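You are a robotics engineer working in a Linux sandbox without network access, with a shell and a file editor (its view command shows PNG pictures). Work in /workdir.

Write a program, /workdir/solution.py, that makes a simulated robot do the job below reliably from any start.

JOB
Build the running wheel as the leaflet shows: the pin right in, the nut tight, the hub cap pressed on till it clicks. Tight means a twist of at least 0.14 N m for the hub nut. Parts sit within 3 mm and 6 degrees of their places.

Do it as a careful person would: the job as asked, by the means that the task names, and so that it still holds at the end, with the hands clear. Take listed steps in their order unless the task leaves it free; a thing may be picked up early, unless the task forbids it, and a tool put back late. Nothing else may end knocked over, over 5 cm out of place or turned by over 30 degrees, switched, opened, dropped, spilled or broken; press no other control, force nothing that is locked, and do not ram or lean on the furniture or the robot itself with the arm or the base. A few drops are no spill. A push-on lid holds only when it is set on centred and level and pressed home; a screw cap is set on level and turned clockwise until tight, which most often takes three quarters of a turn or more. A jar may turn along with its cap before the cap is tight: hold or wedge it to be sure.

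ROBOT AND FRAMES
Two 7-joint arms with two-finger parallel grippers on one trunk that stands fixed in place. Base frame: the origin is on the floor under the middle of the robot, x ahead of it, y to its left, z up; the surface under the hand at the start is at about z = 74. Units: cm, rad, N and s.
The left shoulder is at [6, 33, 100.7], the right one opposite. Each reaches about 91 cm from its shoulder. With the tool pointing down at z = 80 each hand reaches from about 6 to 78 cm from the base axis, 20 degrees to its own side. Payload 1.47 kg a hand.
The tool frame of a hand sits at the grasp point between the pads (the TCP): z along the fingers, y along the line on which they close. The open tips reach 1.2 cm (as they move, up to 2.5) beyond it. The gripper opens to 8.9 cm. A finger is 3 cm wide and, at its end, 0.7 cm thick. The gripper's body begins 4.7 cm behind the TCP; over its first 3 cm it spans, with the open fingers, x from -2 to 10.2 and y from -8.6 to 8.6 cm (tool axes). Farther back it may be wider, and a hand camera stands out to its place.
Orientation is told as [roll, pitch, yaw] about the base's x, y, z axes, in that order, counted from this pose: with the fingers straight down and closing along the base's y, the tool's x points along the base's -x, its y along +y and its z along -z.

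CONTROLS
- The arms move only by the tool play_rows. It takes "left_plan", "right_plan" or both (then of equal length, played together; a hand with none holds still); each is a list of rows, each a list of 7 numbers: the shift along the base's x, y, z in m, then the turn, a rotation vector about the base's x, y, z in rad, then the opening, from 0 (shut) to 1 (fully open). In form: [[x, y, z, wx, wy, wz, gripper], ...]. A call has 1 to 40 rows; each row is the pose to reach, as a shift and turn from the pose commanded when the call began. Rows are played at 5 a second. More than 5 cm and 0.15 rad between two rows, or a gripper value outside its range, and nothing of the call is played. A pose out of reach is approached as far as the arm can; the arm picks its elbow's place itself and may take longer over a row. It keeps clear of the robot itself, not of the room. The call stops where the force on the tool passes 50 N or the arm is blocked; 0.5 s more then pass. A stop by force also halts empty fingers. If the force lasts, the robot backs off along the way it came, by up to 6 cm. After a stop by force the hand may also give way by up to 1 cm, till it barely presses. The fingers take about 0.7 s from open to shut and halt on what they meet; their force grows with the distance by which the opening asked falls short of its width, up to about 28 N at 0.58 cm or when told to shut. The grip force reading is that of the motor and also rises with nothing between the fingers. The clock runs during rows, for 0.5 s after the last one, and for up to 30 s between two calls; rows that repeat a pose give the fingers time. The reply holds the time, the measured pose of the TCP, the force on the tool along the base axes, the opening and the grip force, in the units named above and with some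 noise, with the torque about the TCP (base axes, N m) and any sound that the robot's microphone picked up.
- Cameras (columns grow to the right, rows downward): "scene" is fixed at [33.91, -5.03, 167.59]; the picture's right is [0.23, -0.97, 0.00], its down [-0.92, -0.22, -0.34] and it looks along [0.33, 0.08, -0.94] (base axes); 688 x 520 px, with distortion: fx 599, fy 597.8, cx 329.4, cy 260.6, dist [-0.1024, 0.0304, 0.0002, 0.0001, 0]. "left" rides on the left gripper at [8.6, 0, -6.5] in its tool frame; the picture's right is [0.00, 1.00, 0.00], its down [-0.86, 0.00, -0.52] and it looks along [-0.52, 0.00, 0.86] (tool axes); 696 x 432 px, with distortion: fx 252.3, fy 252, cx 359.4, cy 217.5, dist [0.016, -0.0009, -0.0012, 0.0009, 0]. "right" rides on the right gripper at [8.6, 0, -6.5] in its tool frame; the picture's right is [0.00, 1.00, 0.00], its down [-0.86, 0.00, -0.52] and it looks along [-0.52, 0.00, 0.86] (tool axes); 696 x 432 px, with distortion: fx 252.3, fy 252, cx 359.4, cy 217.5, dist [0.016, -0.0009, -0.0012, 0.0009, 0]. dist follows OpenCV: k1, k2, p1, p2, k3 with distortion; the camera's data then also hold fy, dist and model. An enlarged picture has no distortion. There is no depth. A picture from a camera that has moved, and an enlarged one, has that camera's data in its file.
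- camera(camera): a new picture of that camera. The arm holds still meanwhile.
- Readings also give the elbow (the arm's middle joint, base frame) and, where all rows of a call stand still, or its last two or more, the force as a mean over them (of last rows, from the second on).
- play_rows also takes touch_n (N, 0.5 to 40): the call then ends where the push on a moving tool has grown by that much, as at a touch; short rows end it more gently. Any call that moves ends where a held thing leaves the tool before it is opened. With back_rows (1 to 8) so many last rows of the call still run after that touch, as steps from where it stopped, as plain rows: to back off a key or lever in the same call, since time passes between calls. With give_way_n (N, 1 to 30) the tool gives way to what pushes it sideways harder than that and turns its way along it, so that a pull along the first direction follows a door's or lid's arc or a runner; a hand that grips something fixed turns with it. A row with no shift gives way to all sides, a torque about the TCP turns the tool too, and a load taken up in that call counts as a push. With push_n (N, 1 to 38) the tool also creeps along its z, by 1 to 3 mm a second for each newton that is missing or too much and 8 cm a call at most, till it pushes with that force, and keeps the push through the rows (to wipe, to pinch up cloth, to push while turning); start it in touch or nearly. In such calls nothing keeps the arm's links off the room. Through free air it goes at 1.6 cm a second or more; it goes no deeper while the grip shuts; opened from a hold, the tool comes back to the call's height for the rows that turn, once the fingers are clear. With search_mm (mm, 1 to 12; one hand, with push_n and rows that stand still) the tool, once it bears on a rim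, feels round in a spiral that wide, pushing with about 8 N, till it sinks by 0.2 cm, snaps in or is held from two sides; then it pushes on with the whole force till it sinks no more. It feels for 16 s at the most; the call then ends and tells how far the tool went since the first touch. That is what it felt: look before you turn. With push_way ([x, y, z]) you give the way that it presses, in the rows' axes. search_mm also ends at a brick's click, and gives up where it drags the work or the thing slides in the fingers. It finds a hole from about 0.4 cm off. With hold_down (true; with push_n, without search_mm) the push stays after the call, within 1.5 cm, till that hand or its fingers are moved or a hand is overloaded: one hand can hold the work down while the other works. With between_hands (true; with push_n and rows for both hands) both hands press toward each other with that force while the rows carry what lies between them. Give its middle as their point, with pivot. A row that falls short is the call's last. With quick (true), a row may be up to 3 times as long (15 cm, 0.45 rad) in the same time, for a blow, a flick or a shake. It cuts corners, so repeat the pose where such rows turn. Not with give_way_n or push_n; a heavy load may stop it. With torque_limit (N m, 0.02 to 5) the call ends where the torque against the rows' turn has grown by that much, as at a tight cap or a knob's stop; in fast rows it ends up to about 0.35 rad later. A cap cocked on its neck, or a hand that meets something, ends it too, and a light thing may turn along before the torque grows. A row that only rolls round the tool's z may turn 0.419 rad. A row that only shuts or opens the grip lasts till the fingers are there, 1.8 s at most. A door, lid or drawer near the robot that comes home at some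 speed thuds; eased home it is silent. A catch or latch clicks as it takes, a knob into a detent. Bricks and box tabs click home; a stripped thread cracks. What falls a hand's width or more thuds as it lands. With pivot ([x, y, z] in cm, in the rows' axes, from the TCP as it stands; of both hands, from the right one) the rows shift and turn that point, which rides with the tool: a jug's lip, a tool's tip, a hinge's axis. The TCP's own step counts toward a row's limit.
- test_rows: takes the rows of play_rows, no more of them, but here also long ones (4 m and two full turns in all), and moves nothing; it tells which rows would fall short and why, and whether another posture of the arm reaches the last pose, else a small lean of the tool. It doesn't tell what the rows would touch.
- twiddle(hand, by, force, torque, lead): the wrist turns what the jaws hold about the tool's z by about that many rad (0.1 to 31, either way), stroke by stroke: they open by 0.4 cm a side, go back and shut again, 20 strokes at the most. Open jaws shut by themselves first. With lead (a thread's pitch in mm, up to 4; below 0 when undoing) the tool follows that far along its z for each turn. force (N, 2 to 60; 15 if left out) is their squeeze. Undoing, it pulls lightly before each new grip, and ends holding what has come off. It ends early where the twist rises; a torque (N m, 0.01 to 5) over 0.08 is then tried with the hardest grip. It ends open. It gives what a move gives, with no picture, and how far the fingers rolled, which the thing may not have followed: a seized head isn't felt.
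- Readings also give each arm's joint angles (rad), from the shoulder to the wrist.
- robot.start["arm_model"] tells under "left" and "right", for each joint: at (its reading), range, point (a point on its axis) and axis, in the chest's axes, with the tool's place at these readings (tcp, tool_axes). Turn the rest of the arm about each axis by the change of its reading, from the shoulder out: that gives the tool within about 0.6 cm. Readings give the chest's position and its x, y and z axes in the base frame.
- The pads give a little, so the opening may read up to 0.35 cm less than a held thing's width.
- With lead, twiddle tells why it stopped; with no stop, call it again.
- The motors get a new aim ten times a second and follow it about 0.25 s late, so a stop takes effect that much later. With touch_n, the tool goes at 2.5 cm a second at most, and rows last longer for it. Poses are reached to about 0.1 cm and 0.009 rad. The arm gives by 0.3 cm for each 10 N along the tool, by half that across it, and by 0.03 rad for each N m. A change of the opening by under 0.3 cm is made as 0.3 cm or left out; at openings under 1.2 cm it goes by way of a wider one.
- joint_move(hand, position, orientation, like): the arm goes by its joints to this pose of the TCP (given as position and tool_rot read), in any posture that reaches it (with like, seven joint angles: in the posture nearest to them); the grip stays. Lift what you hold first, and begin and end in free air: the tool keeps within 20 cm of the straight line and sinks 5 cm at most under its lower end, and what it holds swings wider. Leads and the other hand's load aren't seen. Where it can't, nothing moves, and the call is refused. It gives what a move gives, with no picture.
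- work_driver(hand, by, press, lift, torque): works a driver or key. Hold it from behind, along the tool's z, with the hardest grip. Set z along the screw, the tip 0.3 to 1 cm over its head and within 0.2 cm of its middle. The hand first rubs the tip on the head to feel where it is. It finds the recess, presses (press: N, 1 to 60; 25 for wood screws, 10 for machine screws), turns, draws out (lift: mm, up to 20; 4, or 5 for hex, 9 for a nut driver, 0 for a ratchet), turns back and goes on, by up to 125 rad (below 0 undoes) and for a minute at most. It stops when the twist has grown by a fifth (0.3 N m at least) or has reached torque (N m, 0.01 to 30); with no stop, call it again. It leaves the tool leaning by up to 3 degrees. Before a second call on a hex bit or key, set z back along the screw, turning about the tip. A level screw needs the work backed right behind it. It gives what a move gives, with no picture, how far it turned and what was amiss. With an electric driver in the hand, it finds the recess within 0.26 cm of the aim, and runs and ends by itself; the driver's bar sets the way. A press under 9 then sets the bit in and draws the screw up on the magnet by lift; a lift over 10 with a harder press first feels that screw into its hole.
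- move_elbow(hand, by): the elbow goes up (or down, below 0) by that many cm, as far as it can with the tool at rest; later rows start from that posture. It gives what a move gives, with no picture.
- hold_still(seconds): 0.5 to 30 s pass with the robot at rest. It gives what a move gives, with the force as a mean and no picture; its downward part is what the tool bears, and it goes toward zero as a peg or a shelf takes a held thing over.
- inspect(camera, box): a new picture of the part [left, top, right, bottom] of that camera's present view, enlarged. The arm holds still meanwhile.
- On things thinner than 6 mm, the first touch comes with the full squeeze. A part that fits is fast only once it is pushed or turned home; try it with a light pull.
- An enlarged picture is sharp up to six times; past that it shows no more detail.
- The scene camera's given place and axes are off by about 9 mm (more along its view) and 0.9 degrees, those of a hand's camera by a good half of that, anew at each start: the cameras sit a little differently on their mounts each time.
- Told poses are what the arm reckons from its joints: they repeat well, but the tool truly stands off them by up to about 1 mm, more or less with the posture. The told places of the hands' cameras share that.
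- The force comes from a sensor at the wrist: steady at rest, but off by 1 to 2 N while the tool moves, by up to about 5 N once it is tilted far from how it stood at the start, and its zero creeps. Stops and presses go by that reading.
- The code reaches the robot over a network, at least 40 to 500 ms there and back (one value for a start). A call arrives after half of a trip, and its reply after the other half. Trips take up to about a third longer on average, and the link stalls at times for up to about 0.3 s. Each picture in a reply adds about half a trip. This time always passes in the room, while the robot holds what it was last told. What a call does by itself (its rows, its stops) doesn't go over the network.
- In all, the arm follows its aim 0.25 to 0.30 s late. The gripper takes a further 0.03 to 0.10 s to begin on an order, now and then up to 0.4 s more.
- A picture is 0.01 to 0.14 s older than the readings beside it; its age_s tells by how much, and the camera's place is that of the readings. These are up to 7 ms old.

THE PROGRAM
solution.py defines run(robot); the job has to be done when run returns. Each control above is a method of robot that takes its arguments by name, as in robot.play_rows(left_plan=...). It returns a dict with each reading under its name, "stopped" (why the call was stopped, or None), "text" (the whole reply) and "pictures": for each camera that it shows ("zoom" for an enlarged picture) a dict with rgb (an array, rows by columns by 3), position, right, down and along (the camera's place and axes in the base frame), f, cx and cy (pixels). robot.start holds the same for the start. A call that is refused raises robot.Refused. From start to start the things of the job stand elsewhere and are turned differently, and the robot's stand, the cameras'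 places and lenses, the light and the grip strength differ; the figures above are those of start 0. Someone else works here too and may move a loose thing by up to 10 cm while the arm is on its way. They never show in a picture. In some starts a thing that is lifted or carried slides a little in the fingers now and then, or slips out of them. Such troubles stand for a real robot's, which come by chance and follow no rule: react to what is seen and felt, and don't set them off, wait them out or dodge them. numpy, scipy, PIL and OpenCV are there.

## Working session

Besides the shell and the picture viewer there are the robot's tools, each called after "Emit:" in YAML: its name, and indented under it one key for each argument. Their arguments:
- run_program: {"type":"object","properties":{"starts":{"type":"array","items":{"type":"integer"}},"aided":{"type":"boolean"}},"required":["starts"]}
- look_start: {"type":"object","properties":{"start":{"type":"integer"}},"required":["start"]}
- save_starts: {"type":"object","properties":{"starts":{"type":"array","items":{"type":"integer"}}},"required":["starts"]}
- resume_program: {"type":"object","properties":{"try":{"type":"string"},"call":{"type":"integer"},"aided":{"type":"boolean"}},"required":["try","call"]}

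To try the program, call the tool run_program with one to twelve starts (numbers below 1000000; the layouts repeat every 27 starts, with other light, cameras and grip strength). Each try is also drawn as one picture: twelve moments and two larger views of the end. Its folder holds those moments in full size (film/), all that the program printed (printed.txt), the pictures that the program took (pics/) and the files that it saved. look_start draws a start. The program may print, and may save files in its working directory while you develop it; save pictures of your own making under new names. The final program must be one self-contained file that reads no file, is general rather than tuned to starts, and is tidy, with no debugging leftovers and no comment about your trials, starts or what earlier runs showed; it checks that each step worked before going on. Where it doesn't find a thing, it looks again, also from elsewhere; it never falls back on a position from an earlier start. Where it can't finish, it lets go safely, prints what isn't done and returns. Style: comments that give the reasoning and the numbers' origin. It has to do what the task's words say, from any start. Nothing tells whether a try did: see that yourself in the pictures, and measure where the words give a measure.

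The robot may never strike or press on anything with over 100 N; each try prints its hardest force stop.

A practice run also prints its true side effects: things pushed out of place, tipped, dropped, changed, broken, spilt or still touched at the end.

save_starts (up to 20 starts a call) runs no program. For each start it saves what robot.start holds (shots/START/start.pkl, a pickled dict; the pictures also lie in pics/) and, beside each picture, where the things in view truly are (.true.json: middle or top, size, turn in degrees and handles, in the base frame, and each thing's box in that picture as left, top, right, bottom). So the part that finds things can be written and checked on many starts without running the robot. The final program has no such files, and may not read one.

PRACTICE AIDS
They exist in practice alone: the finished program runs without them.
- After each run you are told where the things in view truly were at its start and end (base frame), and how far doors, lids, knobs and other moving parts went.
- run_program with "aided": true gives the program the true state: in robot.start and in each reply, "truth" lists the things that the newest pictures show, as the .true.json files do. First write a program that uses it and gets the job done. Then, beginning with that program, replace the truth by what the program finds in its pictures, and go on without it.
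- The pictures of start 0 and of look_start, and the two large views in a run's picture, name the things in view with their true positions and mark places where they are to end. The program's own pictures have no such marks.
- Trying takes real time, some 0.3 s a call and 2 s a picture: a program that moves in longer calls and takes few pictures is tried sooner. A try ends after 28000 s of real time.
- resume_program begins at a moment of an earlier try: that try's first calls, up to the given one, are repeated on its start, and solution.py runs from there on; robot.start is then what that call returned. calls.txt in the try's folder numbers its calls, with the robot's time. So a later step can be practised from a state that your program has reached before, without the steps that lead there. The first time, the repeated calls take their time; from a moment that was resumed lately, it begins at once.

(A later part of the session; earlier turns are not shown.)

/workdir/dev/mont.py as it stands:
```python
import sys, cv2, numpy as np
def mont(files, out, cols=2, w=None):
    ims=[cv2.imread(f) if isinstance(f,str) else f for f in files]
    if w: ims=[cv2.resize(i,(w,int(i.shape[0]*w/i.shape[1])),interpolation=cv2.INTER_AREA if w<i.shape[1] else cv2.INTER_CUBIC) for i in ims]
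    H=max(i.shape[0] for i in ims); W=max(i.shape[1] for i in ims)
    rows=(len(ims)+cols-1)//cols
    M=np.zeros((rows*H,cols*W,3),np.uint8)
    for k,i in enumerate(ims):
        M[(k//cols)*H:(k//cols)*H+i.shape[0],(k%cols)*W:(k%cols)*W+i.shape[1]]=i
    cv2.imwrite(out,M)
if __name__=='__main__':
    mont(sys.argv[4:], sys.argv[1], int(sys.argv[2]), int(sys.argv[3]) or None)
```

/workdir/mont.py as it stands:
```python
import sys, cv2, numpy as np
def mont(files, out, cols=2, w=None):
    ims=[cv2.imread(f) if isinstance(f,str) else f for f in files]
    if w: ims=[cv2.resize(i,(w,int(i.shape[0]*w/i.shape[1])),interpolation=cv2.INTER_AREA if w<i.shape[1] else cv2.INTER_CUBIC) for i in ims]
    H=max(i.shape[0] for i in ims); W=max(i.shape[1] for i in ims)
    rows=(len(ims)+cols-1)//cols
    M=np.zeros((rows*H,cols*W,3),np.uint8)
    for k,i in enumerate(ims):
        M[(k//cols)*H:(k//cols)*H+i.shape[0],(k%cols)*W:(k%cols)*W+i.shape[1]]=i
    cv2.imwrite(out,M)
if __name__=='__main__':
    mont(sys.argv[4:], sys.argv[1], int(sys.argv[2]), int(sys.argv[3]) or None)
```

View /workdir/v/a.png

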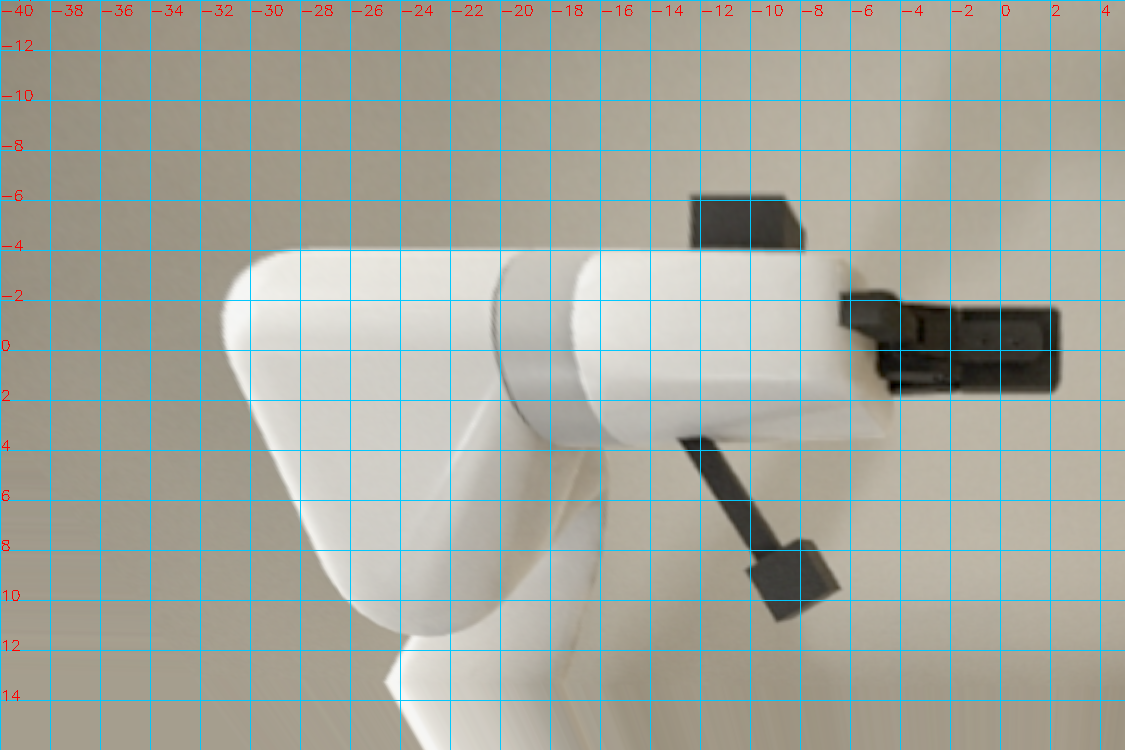

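```bash
cd /workdir && ls && cat build.py && wc -l src/*.py dev/*.py
```

```text
build.py
dev
mont.py
pics
runs
shots
solution.py
src
start0
v
import sys,glob,re
src=''.join(open(f).read() for f in sorted(glob.glob('/workdir/src/*.py')))
if sys.argv[1]=='final':
    out=''.join(l for l in src.splitlines(True) if not l.rstrip().endswith('#DBG'))
else:
    out=src+open('/workdir/dev/dbg.py').read()+''.join(open(a).read() if a.endswith('.py') else a+'\n' for a in sys.argv[1:])
open('/workdir/solution.py','w').write(out)
   53 src/10_math.py
  148 src/20_vision.py
  174 src/30_arm.py
   40 dev/base.py
   48 dev/dbg.py
   16 dev/e1.py
   21 dev/kin.py
    4 dev/lib.py
   12 dev/mont.py
   10 dev/t.py
   60 dev/vis.py
  586 total
```

```bash
cd /workdir && cat src/10_math.py src/20_vision.py
```

```text
import cv2
import numpy as np
from scipy.spatial.transform import Rotation

X, Y, Z = np.eye(3)
DOWN = np.diag([-1.0, 1.0, -1.0])   # tool axes with the fingers down and the camera toward the robot


class Trouble(Exception):
    """A step did not work out; the caller may try it again."""


def norm(v):
    return float(np.linalg.norm(v))


def unit(v):
    v = np.asarray(v, float)
    return v / np.maximum(np.linalg.norm(v, axis=-1, keepdims=True), 1e-12)


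def rotation(vector):
    return cv2.Rodrigues(np.asarray(vector, float))[0]


def turn(axis, degrees):
    return rotation(unit(axis) * np.radians(degrees))


def rotvec(R):
    return Rotation.from_matrix(R).as_rotvec()


def angle(a, b):
    """Degrees between two directions."""
    return float(np.degrees(np.arccos(np.clip(unit(a) @ unit(b), -1, 1))))


def swing(a, b):
    """The smallest rotation that takes direction a to direction b."""
    return turn(np.cross(a, b) + 1e-9 * np.cross(a, [0.3, 0.5, 0.1]), angle(a, b))


def across(v, axis):
    """The part of v at right angles to axis."""
    return v - unit(axis) * (v @ unit(axis))


def frame(y, z):
    """Axes with this z, and their y as near to the given one as that allows."""
    z = unit(z)
    y = unit(across(np.asarray(y, float), z))
    return np.stack([np.cross(y, z), y, z], 1)


# ---------------------------------------------------------------- pictures and edge fitting

def blur(image, sigma=1.0):
    return cv2.GaussianBlur(image, (0, 0), sigma)


def sample(image, uv):
    uv = np.clip(uv, -9999, 9999).astype(np.float32)
    return cv2.remap(image, uv[..., 0], uv[..., 1], cv2.INTER_LINEAR, borderMode=cv2.BORDER_REPLICATE)


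class View:
    """A picture with its camera: place C and axes R (columns: right, down, along)."""

    def __init__(self, picture, C, R, gain=(1, 1, 1)):
        self.rgb = picture["rgb"].astype(np.float32) * np.float32(gain)
        self.f = np.array([picture["f"], picture.get("fy", picture["f"])])
        self.c = np.array([picture["cx"], picture["cy"]])
        self.dist = np.array(picture.get("dist", np.zeros(5)), float)
        self.C, self.R = C, R

    def pixel(self, points):
        q = (np.asarray(points, float) - self.C) @ self.R
        x, y = q[..., 0] / np.maximum(q[..., 2], 0.3), q[..., 1] / np.maximum(q[..., 2], 0.3)
        k1, k2, p1, p2 = self.dist[:4]
        rr = np.minimum(x * x + y * y, 4)
        k = 1 + k1 * rr + k2 * rr * rr
        return np.stack([x * k + 2 * p1 * x * y + p2 * (rr + 2 * x * x),
                         y * k + 2 * p2 * x * y + p1 * (rr + 2 * y * y)], -1) * self.f + self.c

    def shows(self, uv, margin=3):
        rows, columns = self.rgb.shape[:2]
        return ((uv[..., 0] >= margin) & (uv[..., 0] < columns - margin)
                & (uv[..., 1] >= margin) & (uv[..., 1] < rows - margin))

    def ray(self, uv):
        uv = np.asarray(uv, float)
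        K = np.array([[self.f[0], 0, self.c[0]], [0, self.f[1], self.c[1]], [0, 0, 1]])
        flat = cv2.undistortPoints(uv.reshape(-1, 1, 2), K, self.dist).reshape(uv.shape)
        return unit(np.concatenate([flat, np.ones(uv.shape[:-1] + (1,))], -1) @ self.R.T)

    def at_height(self, uv, z):
        ray = self.ray(uv)
        return self.C + ray * ((z - self.C[2]) / np.minimum(ray[..., 2], -1e-3))[..., None]

    def scale(self, point):
        """Pixels to the centimetre at that point."""
        return self.f[0] / max((point - self.C) @ self.R[:, 2], 0.3)


# An outline is an array of samples, each of three points: one on the edge, one a little further
# along it, and one a little toward the inside of the thing.

def segment(a, b, inside, n=20):
    a, b = np.array(a, float), np.array(b, float)
    points = a + np.linspace(0, 1, n)[:, None] * (b - a)
    return np.stack([points, points + 0.01 * unit(b - a), points + 0.01 * np.array(inside, float)], 1)


def arc(centre, axis, radius, start=(0.3, 0.5, 0.1), half=np.pi, n=40, hole=False):
    """Part of a circle, reaching `half` to either side of the direction `start`."""
    first = unit(across(np.array(start, float), axis))
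    t = (np.arange(n)[:, None] + 0.5) / n * 2 * half - half
    out = np.cos(t) * first + np.sin(t) * np.cross(unit(axis), first)
    points = centre + radius * out
    return np.stack([points, points + 0.01 * np.cross(axis, out), points + (0.01 if hole else -0.01) * out], 1)


def outward(view, outline):
    """The samples' pixels and the outward normals there."""
    uv = view.pixel(outline)
    along = unit(uv[:, 1] - uv[:, 0])
    normal = np.stack([along[:, 1], -along[:, 0]], 1)
    normal *= np.where(((uv[:, 2] - uv[:, 0]) * normal).sum(1) > 0, -1, 1)[:, None]
    return uv[:, 0], normal


def fall(image, uv, normal, steps):
    """How steeply the image changes going outward: any change of colour, or the drop of a score."""
    profile = sample(image, uv[:, None] + normal[:, None] * steps[None, :, None])
    slope = (profile[:, :-2] - profile[:, 2:]) / 2
    return np.linalg.norm(slope, axis=2) if slope.ndim == 3 else np.maximum(slope, 0)


def nearest_edges(image, uv, normal, reach):
    """For each sample, the best edge within `reach` pixels along its normal, and that edge's strength."""
    steps = np.arange(-reach - 1, reach + 2)
    slope, steps = fall(image, uv, normal, steps), steps[1:-1]
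    peak = np.zeros(slope.shape, bool)
    peak[:, 1:-1] = (slope[:, 1:-1] >= slope[:, :-2]) & (slope[:, 1:-1] > slope[:, 2:])
    j = np.clip(np.argmax(peak * np.sqrt(slope) * np.exp(-0.8 * (steps / reach) ** 2), 1), 1, 2 * reach - 1)
    i = np.arange(len(uv))
    a, b, c = slope[i, j - 1], slope[i, j], slope[i, j + 1]
    offset = steps[j] + np.clip(0.5 * (a - c) / np.minimum(a - 2 * b + c, -1e-9), -1, 1)
    return uv + normal * offset[:, None], b * peak[i, j]


def best_shift(parts, reach):
    """The shift in pixels that lays the outlines of one view on the most edge."""
    step = max(1, reach // 22)
    shifts = np.stack(np.meshgrid(*[np.arange(-reach, reach + 1, step)] * 2), -1).reshape(-1, 2)
    total = 0
    for view, image, outline in parts:
        uv, normal = outward(view, outline)
        soft, spots = blur(image, step), uv[None] + shifts[:, None]
        slope = sample(soft, spots - (step + 0.5) * normal) - sample(soft, spots + (step + 0.5) * normal)
        slope = np.linalg.norm(slope, axis=2) if slope.ndim == 3 else np.maximum(slope, 0)
        total = total + np.sqrt(np.minimum(slope / (np.percentile(slope, 97) + 1e-6), 1)).sum(1)
    return shifts[np.argmax(total)]


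def fit(model, start, sigma, reaches=(14, 8, 5, 3), sweep=0):
    """Fit numbers to edges. model(numbers) lists (view, image, outline); sigma tells how far each number
    is expected to be from its start. With sweep, each view is first searched that many pixels around.
    Returns the numbers and the share of samples that lie on an edge."""
    start, sigma = np.array(start, float), np.array(sigma, float)
    x = start.copy()
    for reach in ([0] if sweep else []) + list(reaches):
        parts, aims = model(x), []
        shifts = {view: best_shift([p for p in parts if p[0] is view], sweep)
                  for view in {p[0] for p in parts} if not reach}
        for view, image, outline in parts:
            uv, normal = outward(view, outline)
            if reach:
                found, strength = nearest_edges(image, uv, normal, reach)
                weight = np.minimum(strength / (0.5 * np.median(strength) + 1e-6), 1) * view.shows(uv)
            else:
                found, weight = uv + shifts[view], np.ones(len(uv))
            aims.append((found, normal, weight))
        weight = np.concatenate([aim[2] for aim in aims])

        def misses(x):
            return np.concatenate([((view.pixel(outline[:, 0]) - found) * normal).sum(1)
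                                   for (view, _, outline), (found, normal, _) in zip(model(x), aims)])

        spread = max(0.4, reach / 5) if reach else 8
        for _ in range(3):
            miss = misses(x)
            J = np.stack([(misses(x + 1e-4 * step) - miss) / 1e-4 for step in np.eye(len(x))], 1)
            # Cauchy weights; neighbouring samples err alike, so five of them count as one.
            W = 0.2 * weight / (spread ** 2 + miss ** 2)
            x = x - np.linalg.solve(J.T @ (J * W[:, None]) + np.diag(sigma ** -2.0),
                                    J.T @ (W * miss) + (x - start) / sigma ** 2)
    share = float(np.mean((np.abs(misses(x)) < 1.2) & (weight > 0.3)))
    dbg_fit(model(x), share)  #DBG
    return x, share
```

```bash
cd /workdir && cat src/30_arm.py dev/dbg.py dev/lib.py
```

```text
# ---------------------------------------------------------------- one arm and its camera

OPEN = 8.88          # cm, the full opening
CAMERA_AT = np.array([8.6, 0.0, -6.5])                       # as built, in the tool frame
CAMERA_AXES = np.stack([Y, unit([-0.856, 0, -0.517]), unit([-0.517, 0, 0.856])], 1)


def finger_outline(side):
    """Edges of one fully open finger against the room, in the tool frame (measured in hand pictures)."""
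    pad, back = side * 4.42, side * 5.07
    return np.concatenate([segment([-1.47, pad, 0.43], [-1.47, pad, -2.2], X, 30),
                           segment([-0.9, pad, 1.13], [0.9, pad, 1.13], -Z, 20),
                           segment([1.6, back, 0.63], [1.6, back, -0.37], -side * Y, 15),
                           segment([1.4, back - side * 0.15, 1.18], [1.4, back - side * 0.4, 1.18], -Z, 6)])


class Arm:
    def __init__(self, robot, side):
        self.robot, self.side = robot, side
        self.mirror = 1 if side == "right" else -1
        model, chest = robot.start["arm_model"][side], np.array(robot.start["chest axes"]).T
        origin = np.array(robot.start["chest position"])
        self.zero, self.limits = np.array(model["at"]), np.array(model["range"])
        self.points = np.array(model["point"]) @ chest.T + origin
        self.axes = unit(np.array(model["axis"]) @ chest.T)
        self.tool = (chest @ model["tcp"] + origin,
                     Rotation.from_matrix(chest @ np.array(model["tool_axes"]).T).as_matrix())
        self.lens = robot.start["pictures"][side]
        self.lens = View(self.lens, np.zeros(3), np.eye(3))
        self.camera_at, self.camera_axes, self.gain = CAMERA_AT, CAMERA_AXES, np.ones(3)
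        self.read(robot.start)
        self.grip = self.opening

    def read(self, reply):
        side = self.side
        self.p = np.array(reply[side + "_position"], float)
        self.R = Rotation.from_euler("xyz", reply[side + "_tool_rot"]).as_matrix() @ DOWN
        self.q = np.array(reply[side + "_joint angles"], float)
        self.opening = reply[side + "_opening"]
        self.force = np.array(reply.get(side + "_mean force", reply[side + "_wrist_force"]), float)
        self.torque = np.array(reply[side + "_torque"], float)
        dbg_reply(self, reply)  #DBG
        return reply

    # Kinematics, from the arm model.

    def forward(self, q):
        R, t, points, axes = np.eye(3), np.zeros(3), [], []
        for point, axis, change in zip(self.points, self.axes, q - self.zero):
            points.append(R @ point + t)
            axes.append(R @ axis)
            step = rotation(axis * change)
            R, t = R @ step, t + R @ (point - step @ point)
        return R @ self.tool[0] + t, R @ self.tool[1], np.array(points), np.array(axes)

    def solve(self, p, R, q):
        """Joint angles for a pose, found from the guess q, with the elbow kept up; None if out of reach."""
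        q = np.array(q, float)
        for k in range(60):
            here, turned, points, axes = self.forward(q)
            error = np.r_[(p - here) / 30, rotvec(R @ turned.T)]
            J = np.vstack([np.cross(axes, here - points).T / 30, axes.T])
            inverse = J.T @ np.linalg.inv(J @ J.T + 1e-4 * np.eye(6))
            elbow = -0.7 * q[2] * np.eye(7)[2] * (k < 45)
            step = inverse @ error + elbow - inverse @ (J @ elbow)
            q = np.clip(q + step * min(1, 0.4 / (np.abs(step).max() + 1e-9)),
                        self.limits[:, 0] + 0.08, self.limits[:, 1] - 0.08)
            if np.abs(step).max() < 2e-3 and norm(error) < 1e-3:
                break
        # An elbow straighter than 0.6 rad leaves no reach in hand for small corrections.
        return q if norm(error) < 2e-3 and q[3] > 0.6 else None

    def posture(self, p, R):
        """An elbow-up posture for a pose, with the wrist joint above the line of the tool."""
        flange = p - 24.7 * R[:, 2] - self.points[0]
        bearing = self.mirror * np.arctan2(flange[1], flange[0])
        best = None
        wrists = ((0, 1.1), (-1.2, 0.8), (1.2, 0.8), (-2.2, 1.2), (2.2, 1.2))
        for fifth, sixth in wrists if R[2, 2] > -0.9 else wrists[:1]:
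            q = np.array([bearing, 0.5, 0, 1.7, fifth, sixth, 0])
            _, turned, _, axes = self.forward(q)
            q[6] = rotvec(R @ (swing(turned[:, 2], R[:, 2]) @ turned).T) @ R[:, 2] * (axes[6] @ turned[:, 2])
            q = self.solve(p, R, q)
            if q is not None:
                cost = abs(q[2]) + 0.2 * abs(q[4]) + 2 * max(0, -q[5] - 0.3) + max(0, abs(q[6]) - 2.7)
                if best is None or cost < best[0]:
                    best = cost, q
        return None if best is None or best[0] > 1.2 else best[1]

    # Moves.

    def play(self, rows, **options):
        return self.read(self.robot.play_rows(**{self.side + "_plan": rows}, **options))

    def row(self, shift=np.zeros(3), spin=np.zeros(3)):
        return [*map(float, shift / 100), *map(float, spin), float(np.clip(self.grip / OPEN, 0, 1))]

    def move(self, p, R=None, step=3.5, rest=0, **options):
        """Straight to a pose, `step` cm a row, then `rest` rows of standing still."""
        while True:
            shift, spin = np.array(p) - self.p, rotvec((self.R if R is None else R) @ self.R.T)
            n = int(max(1, np.ceil(norm(shift) / step), np.ceil(norm(spin) / 0.13)))
            rows = [self.row(shift * k / n, spin * k / n) for k in range(1, n + 1)] + [self.row(shift, spin)] * rest
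            reply = self.play(rows[:40], **options)
            if reply["stopped"] or n <= 40:
                return reply

    def settle(self, p, R=None, within=0.04, tries=3, **options):
        """Move, then correct the millimetre of play in the joints by the readings."""
        for _ in range(tries):
            reply = self.move(p, R, **options)
            if reply["stopped"] or norm(self.p - p) < within:
                break
        return reply

    def jaws(self, opening, rows=1):
        self.grip = opening
        return self.play([self.row()] * rows)

    def joints_to(self, p, R, q=None):
        q = self.posture(p, R) if q is None else q
        if q is None:
            raise Trouble("the %s arm does not reach %s" % (self.side, np.round(p)))
        orientation = Rotation.from_matrix(R @ DOWN).as_euler("xyz")
        return self.read(self.robot.joint_move(hand=self.side, position=list(map(float, p)),
                                               orientation=list(map(float, orientation)), like=list(map(float, q))))

    def feel(self, seconds=0.5):
        self.read(self.robot.hold_still(seconds=seconds))
        return self.force

    # Pictures. Their pose comes from the tool's readings and the calibrated mount.

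    def eye(self, p=None, R=None):
        p, R = (self.p, self.R) if p is None else (p, R)
        return p + R @ self.camera_at, R @ self.camera_axes

    def look(self):
        view = View(self.robot.camera(camera=self.side)["pictures"][self.side], *self.eye(), self.gain)
        dbg_view(self, view)  #DBG
        return view

    def enlarge(self, box):
        picture = self.robot.inspect(camera=self.side, box=[int(b) for b in box])["pictures"]["zoom"]
        view = View(picture, *self.eye(), self.gain)
        dbg_view(self, view)  #DBG
        return view

    def zoom(self, point, size):
        """An enlarged picture, `size` cm high at that point; six times is the most that stays sharp."""
        self.lens.C, self.lens.R = self.eye()
        whole = np.array(self.lens.rgb.shape[1::-1])
        half = whole / 2 * np.clip(size * self.lens.scale(point) / whole[1], 1 / 6, 0.95)
        middle = np.clip(self.lens.pixel(point), half, whole - half)
        return self.enlarge(np.r_[middle - half, middle + half])

    def calibrate(self):
        """The camera sits up to about a centimetre off its nominal mount. The open fingers are the one
        thing in view whose place in the tool frame is known, so the mount is fitted to their edges."""
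        views = [self.enlarge(box) for box in ([130, 240, 310, 432], [410, 240, 590, 432])]
        darkness = [-np.sqrt(blur(view.rgb.max(2))) for view in views]

        def model(x):
            for view in views:
                view.C, view.R = CAMERA_AT + x[:3], rotation(x[3:]) @ CAMERA_AXES
            return [(view, dark, finger_outline(side)) for view, dark, side in zip(views, darkness, (-1, 1))]

        x, share = fit(model, np.zeros(6), [0.5] * 3 + [0.005] * 3, (25, 14, 8, 5, 3), sweep=100)
        if share > 0.6:
            self.camera_at, self.camera_axes = CAMERA_AT + x[:3], rotation(x[3:]) @ CAMERA_AXES
        dbg(self.side, 'cal', x[:3], np.degrees(x[3:]), share)  #DBG
        return share > 0.6


# ---- dev hooks
import pickle, os, sys, time, traceback, warnings
warnings.filterwarnings('ignore')
np.set_printoptions(precision=2, suppress=True, linewidth=200)
DBG=dict(n=0,on=True,truth=None,calls=0,log=None,views=[])
def dbg(*a):
    s=' '.join(('%.2f'%x if isinstance(x,float) else str(x)) for x in a)
    if DBG.get('echo'): print(s)
    else:
        with open('log.txt','a') as f: f.write('[%s] %s\n'%(DBG.get('rob') and DBG['rob'].n,s))
def dbg_reply(arm,r):
    if 'truth' in r: DBG['truth']=r['truth']
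    if DBG.get('rob') is None: return
    t=[l for l in r['text'].split('\n') if not l.startswith(('left_','right_','chest','time','left joints','right joints','stops so'))]
    with open('moves.txt','a') as f: f.write('[%d] %.1f %s p%s z%s y%s op %.2f F%s T%s q%s el%s %s\n'%(DBG['rob'].n,r['time'],arm.side[0],arm.p,arm.R[:,2],arm.R[:,1],arm.opening,arm.force,arm.torque,arm.q,r[arm.side+'_elbow'],' | '.join(t)))
def dbg_view(arm,v):
    if DBG.get('rob') is None: return
    v.n=DBG['rob'].n
    pickle.dump(dict(side=arm.side,p=arm.p,R=arm.R,op=arm.opening,C=v.C,Rc=v.R,f=v.f,c=v.c,dist=v.dist,gain=arm.gain),open('v%03d.pkl'%v.n,'wb'))
def dbg_draw(parts,gamma=.7):
    ims={}
    for view,image,E in parts:
        if view not in ims: ims[view]=np.ascontiguousarray((255*np.clip(view.rgb[...,::-1]/255,0,1)**gamma).astype(np.uint8))
        for u in view.pixel(E[:,0]): cv2.circle(ims[view],tuple(np.round(np.clip(u,-9999,9999)*8).astype(int)),9,(255,0,255),-1,cv2.LINE_AA,3)
    return ims
def dbg_fit(parts,share):
    DBG['last']=parts
    if DBG.get('rob') is None: return
    for v,im in dbg_draw(parts).items():
        n=getattr(v,'n',0)
        if share>=DBG.setdefault('best',{}).get(n,-1):
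            DBG['best'][n]=share
            cv2.putText(im,'%d %.2f'%(n,share),(5,22),0,.7,(0,255,255),2); cv2.imwrite('f%03d.jpg'%n,im)
class Counted:
    def __init__(s,robot,n=0): s._r=robot; s.n=n; s.start=robot.start; s.Refused=robot.Refused; DBG['rob']=s
    def __getattr__(s,k):
        f=getattr(s._r,k)
        def g(**kw):
            s.n+=1; return f(**kw)
        return g
def truth(name): return [t for t in DBG['truth'] if t['name']==name]
def load_view(d,n):
    import glob
    m=pickle.load(open('%s/v%03d.pkl'%(d,n),'rb')); k=sorted(glob.glob(d+'/v*.pkl'),key=lambda s:int(s.split('/v')[-1][:-4])); ps=sorted(glob.glob(d+'/pics/*.png'),key=lambda s:int(s.split('/')[-1].split('_')[0])); f=ps[k.index('%s/v%03d.pkl'%(d,n))-len(k)]
    v=View(dict(rgb=cv2.imread(f)[...,::-1],f=m['f'][0],fy=m['f'][1],cx=m['c'][0],cy=m['c'][1],dist=m['dist']),m['C'],m['Rc'],m['gain']); v.m=m; v.n=n
    return v
import glob as _g
exec(''.join(open(f).read() for f in sorted(_g.glob('/workdir/src/*.py')))+open('/workdir/dev/dbg.py').read())
DBG['echo']=True
from mont import mont
```

```bash
cd /workdir && ls runs v shots/0 shots/0/pics && cat dev/e1.py && python3 -c "
import json
d=json.load(open('shots/0/pics/000_scene.true.json'))
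print(json.dumps(d)[:3500])"
```

```text
runs:
003_start0
004_start0
005_start0
006_start0
007_start0
008_start0
008_start1
008_start2
008_start4
009_start0

shots/0:
pics
start.pkl

shots/0/pics:
000_left.json
000_left.png
000_left.true.json
000_right.json
000_right.png
000_right.true.json
000_scene.json
000_scene.png
000_scene.true.json

v:
a.png
b.png
calgt.pkl
def run(robot):
    robot=Counted(robot); R=Arm(robot,'right'); L=Arm(robot,'left'); print(os.getcwd(), os.path.exists('/workdir/build.py'))
    R.joints_to([45,-10,100],DOWN); L.joints_to([45,25,100],DOWN); R.calibrate(); L.calibrate()
    def see(h,T,Rt,d,size):
        T=np.array(T,float); p=T-Rt@h.camera_axes[:,2]*d-Rt@h.camera_at; h.move(p,Rt); h.zoom(T,size); dbg('saw',T)
    see(L,[67,9.3,79],turn(Y,-10)@DOWN,20,7)
    see(L,[64.1,28.3,77],DOWN,20,5); L.look()
    L.move([50,33,90],DOWN); see(L,[64.1,28.3,77],turn(Y,-20)@DOWN,22,5); L.look()
    L.move([45,28,100],DOWN)
    see(R,[64,-4.2,77],DOWN,22,14)
    see(R,[70,-4.2,80],turn(Y,-40)@DOWN,20,9)
    see(R,[58,-4.2,77],turn(Z,-30)@DOWN,17,4)
    R.move([55,-10,95],DOWN)
    see(R,[67,6.3,77.5],turn(Z,15)@turn(X,25)@turn(Y,-15)@DOWN,22,6)
    R.move([55,-10,95],DOWN)
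    see(R,[47.1,-11.9,74.6],DOWN,16,6)
{"time_s": 0.0, "things": [{"name": "wheel upright", "centre": [63.7, -4.2, 79.8], "size": [3.6, 14.6, 7.8], "yaw": -90.0, "tilt": 0, "foot_top_z": [75.9, 83.7], "box": [343, 237, 385, 331]}, {"name": "locking pin", "centre": [47.1, -11.9, 74.6], "size": [8.2, 1.6, 1.6], "yaw": -93.0, "tilt": 5, "foot_top_z": [73.5, 75.7], "box": [364, 390, 416, 411]}, {"name": "nylon washer", "centre": [70.5, -12.2, 75.9], "size": [2.6, 2.5, 0.4], "yaw": -90.0, "tilt": 0, "foot_top_z": [75.7, 76.1], "box": [412, 252, 428, 267]}, {"name": "nylon washer", "centre": [70.5, -18.7, 75.9], "size": [2.6, 2.5, 0.4], "yaw": -90.0, "tilt": 0, "foot_top_z": [75.7, 76.1], "box": [450, 261, 466, 275]}, {"name": "axle spacer", "centre": [73.9, 11.4, 75.5], "size": [1.6, 1.5, 1.2], "yaw": -72.0, "tilt": 0, "foot_top_z": [74.9, 76.1], "box": [283, 206, 292, 218]}, {"name": "ball bearing", "centre": [64.5, -12.2, 76.0], "size": [2.2, 2.2, 0.7], "yaw": -90.0, "tilt": 0, "foot_top_z": [75.7, 76.4], "box": [406, 286, 420, 300]}, {"name": "ball bearing", "centre": [64.5, -18.7, 76.0], "size": [2.2, 2.2, 0.7], "yaw": -90.0, "tilt": 0, "foot_top_z": [75.7, 76.4], "box": [445, 295, 460, 309]}, {"name": "wheel drum", "centre": [64.1, 28.3, 78.0], "size": [19.0, 19.0, 6.2], "yaw": -91.0, "tilt": 0, "foot_top_z": [74.9, 81.1], "box": [110, 177, 233, 297]}, {"name": "hub nut", "centre": [57.0, -24.4, 75.6], "size": [2.9, 2.9, 1.4], "yaw": -70.0, "tilt": 0, "foot_top_z": [74.9, 76.3], "box": [469, 344, 490, 364]}, {"name": "hub cap", "centre": [48.8, -19.9, 75.7], "size": [1.8, 1.8, 1.6], "yaw": 75.0, "tilt": 0, "foot_top_z": [74.9, 76.5], "box": [436, 392, 449, 405]}, {"name": "blue t-shirt", "centre": [73.3, -38.7, 77.5], "corners": [[63.1, -33.8, 74.8], [78.3, -50.5, 75.4],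 [83.2, -43.3, 74.6], [66.2, -29.1, 75.1]], "top_z": 85.3, "own_corners": [[65.5, -39.4, 74.5], [72.7, -38.4, 74.5], [78.3, -48.8, 74.5], [67.9, -31.1, 74.5]], "lies_open": 0.2, "neck": [81.8, -41.1, 74.9], "box": [518, 228, 647, 333]}, {"name": "laundry basket", "centre": [73.0, -40.0, 78.0], "size": [25.0, 26.0, 8.0], "yaw": -90.0, "tilt": 0, "foot_top_z": [74.0, 82.0], "box": [502, 185, 678, 351]}, {"name": "wheel foot", "centre": [64.0, 9.3, 77.1], "size": [15.0, 13.0, 4.4], "yaw": -90.0, "tilt": 0, "foot_top_z": [74.9, 79.3], "box": [230, 223, 337, 315]}, {"name": "running wheel work board", "centre": [63.0, 9.3, 75.1], "size": [68.0, 29.0, 2.2], "yaw": -90.0, "tilt": 0, "foot_top_z": [74.0, 76.2], "box": [93, 160, 497, 408]}]}
```

View /workdir/start0/pics/000_scene.png

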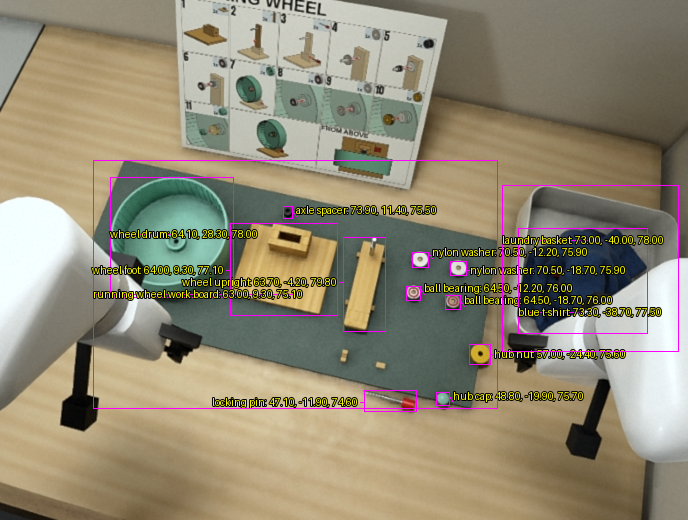

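```bash
cd /workdir && ls runs/009_start0 runs/009_start0/pics && python3 mont.py v/a.png 3 560 runs/009_start0/pics/*zoom*.png 2>&1 | tail -1; cat dev/t.py
```

```text
runs/009_start0:
calls.txt
f003.jpg
f004.jpg
f005.jpg
f006.jpg
film
film.png
log.txt
moves.txt
pics
printed.txt
solution.py
v003.pkl
v004.pkl
v005.pkl
v006.pkl
v008.pkl
v010.pkl
v011.pkl
v014.pkl
v015.pkl
v018.pkl
v020.pkl
v022.pkl
v025.pkl
v028.pkl

runs/009_start0/pics:
000_left.json
000_left.png
000_right.json
000_right.png
000_scene.json
000_scene.png
003_zoom.json
003_zoom.png
004_zoom.json
004_zoom.png
005_zoom.json
005_zoom.png
006_zoom.json
006_zoom.png
009_zoom.json
009_zoom.png
012_zoom.json
012_zoom.png
013_left.json
013_left.png
016_zoom.json
016_zoom.png
017_left.json
017_left.png
021_zoom.json
021_zoom.png
024_zoom.json
024_zoom.png
026_zoom.json
026_zoom.png
030_zoom.json
030_zoom.png
033_zoom.json
033_zoom.png
exec(open('dev/lib.py').read())
import json
j=json.load(open('runs/005_start0/pics/005_left.json')); j['rgb']=cv2.imread('runs/005_start0/pics/005_left.png')
Rt=turn(X,-90)@DOWN; v=View(j,np.array([45,14.01,100.02])+Rt@(CAMERA_AT+[-.04,0,.44]),Rt@CAMERA_AXES)
xs=np.arange(-14,16,.04); zs=np.arange(-40,5,.04); Zg,Xg=np.meshgrid(zs,xs)
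P=np.array([45.01,-10.04,100.01])+np.stack([Xg,0*Xg,Zg],-1)@DOWN.T
im=np.ascontiguousarray((255*(sample(v.rgb,v.pixel(P))/255)**.6).astype(np.uint8))
for x in range(-14,16,2): y=int((x+14)/.04); cv2.line(im,(0,y),(2000,y),(255,200,0),1); cv2.putText(im,str(x),(0,y),0,.5,(0,0,255))
for z in range(-40,5,2): x=int((z+40)/.04); cv2.line(im,(x,0),(x,2000),(255,200,0),1); cv2.putText(im,str(z),(x,15),0,.5,(0,0,255))
cv2.imwrite('v/a.png',im)
```

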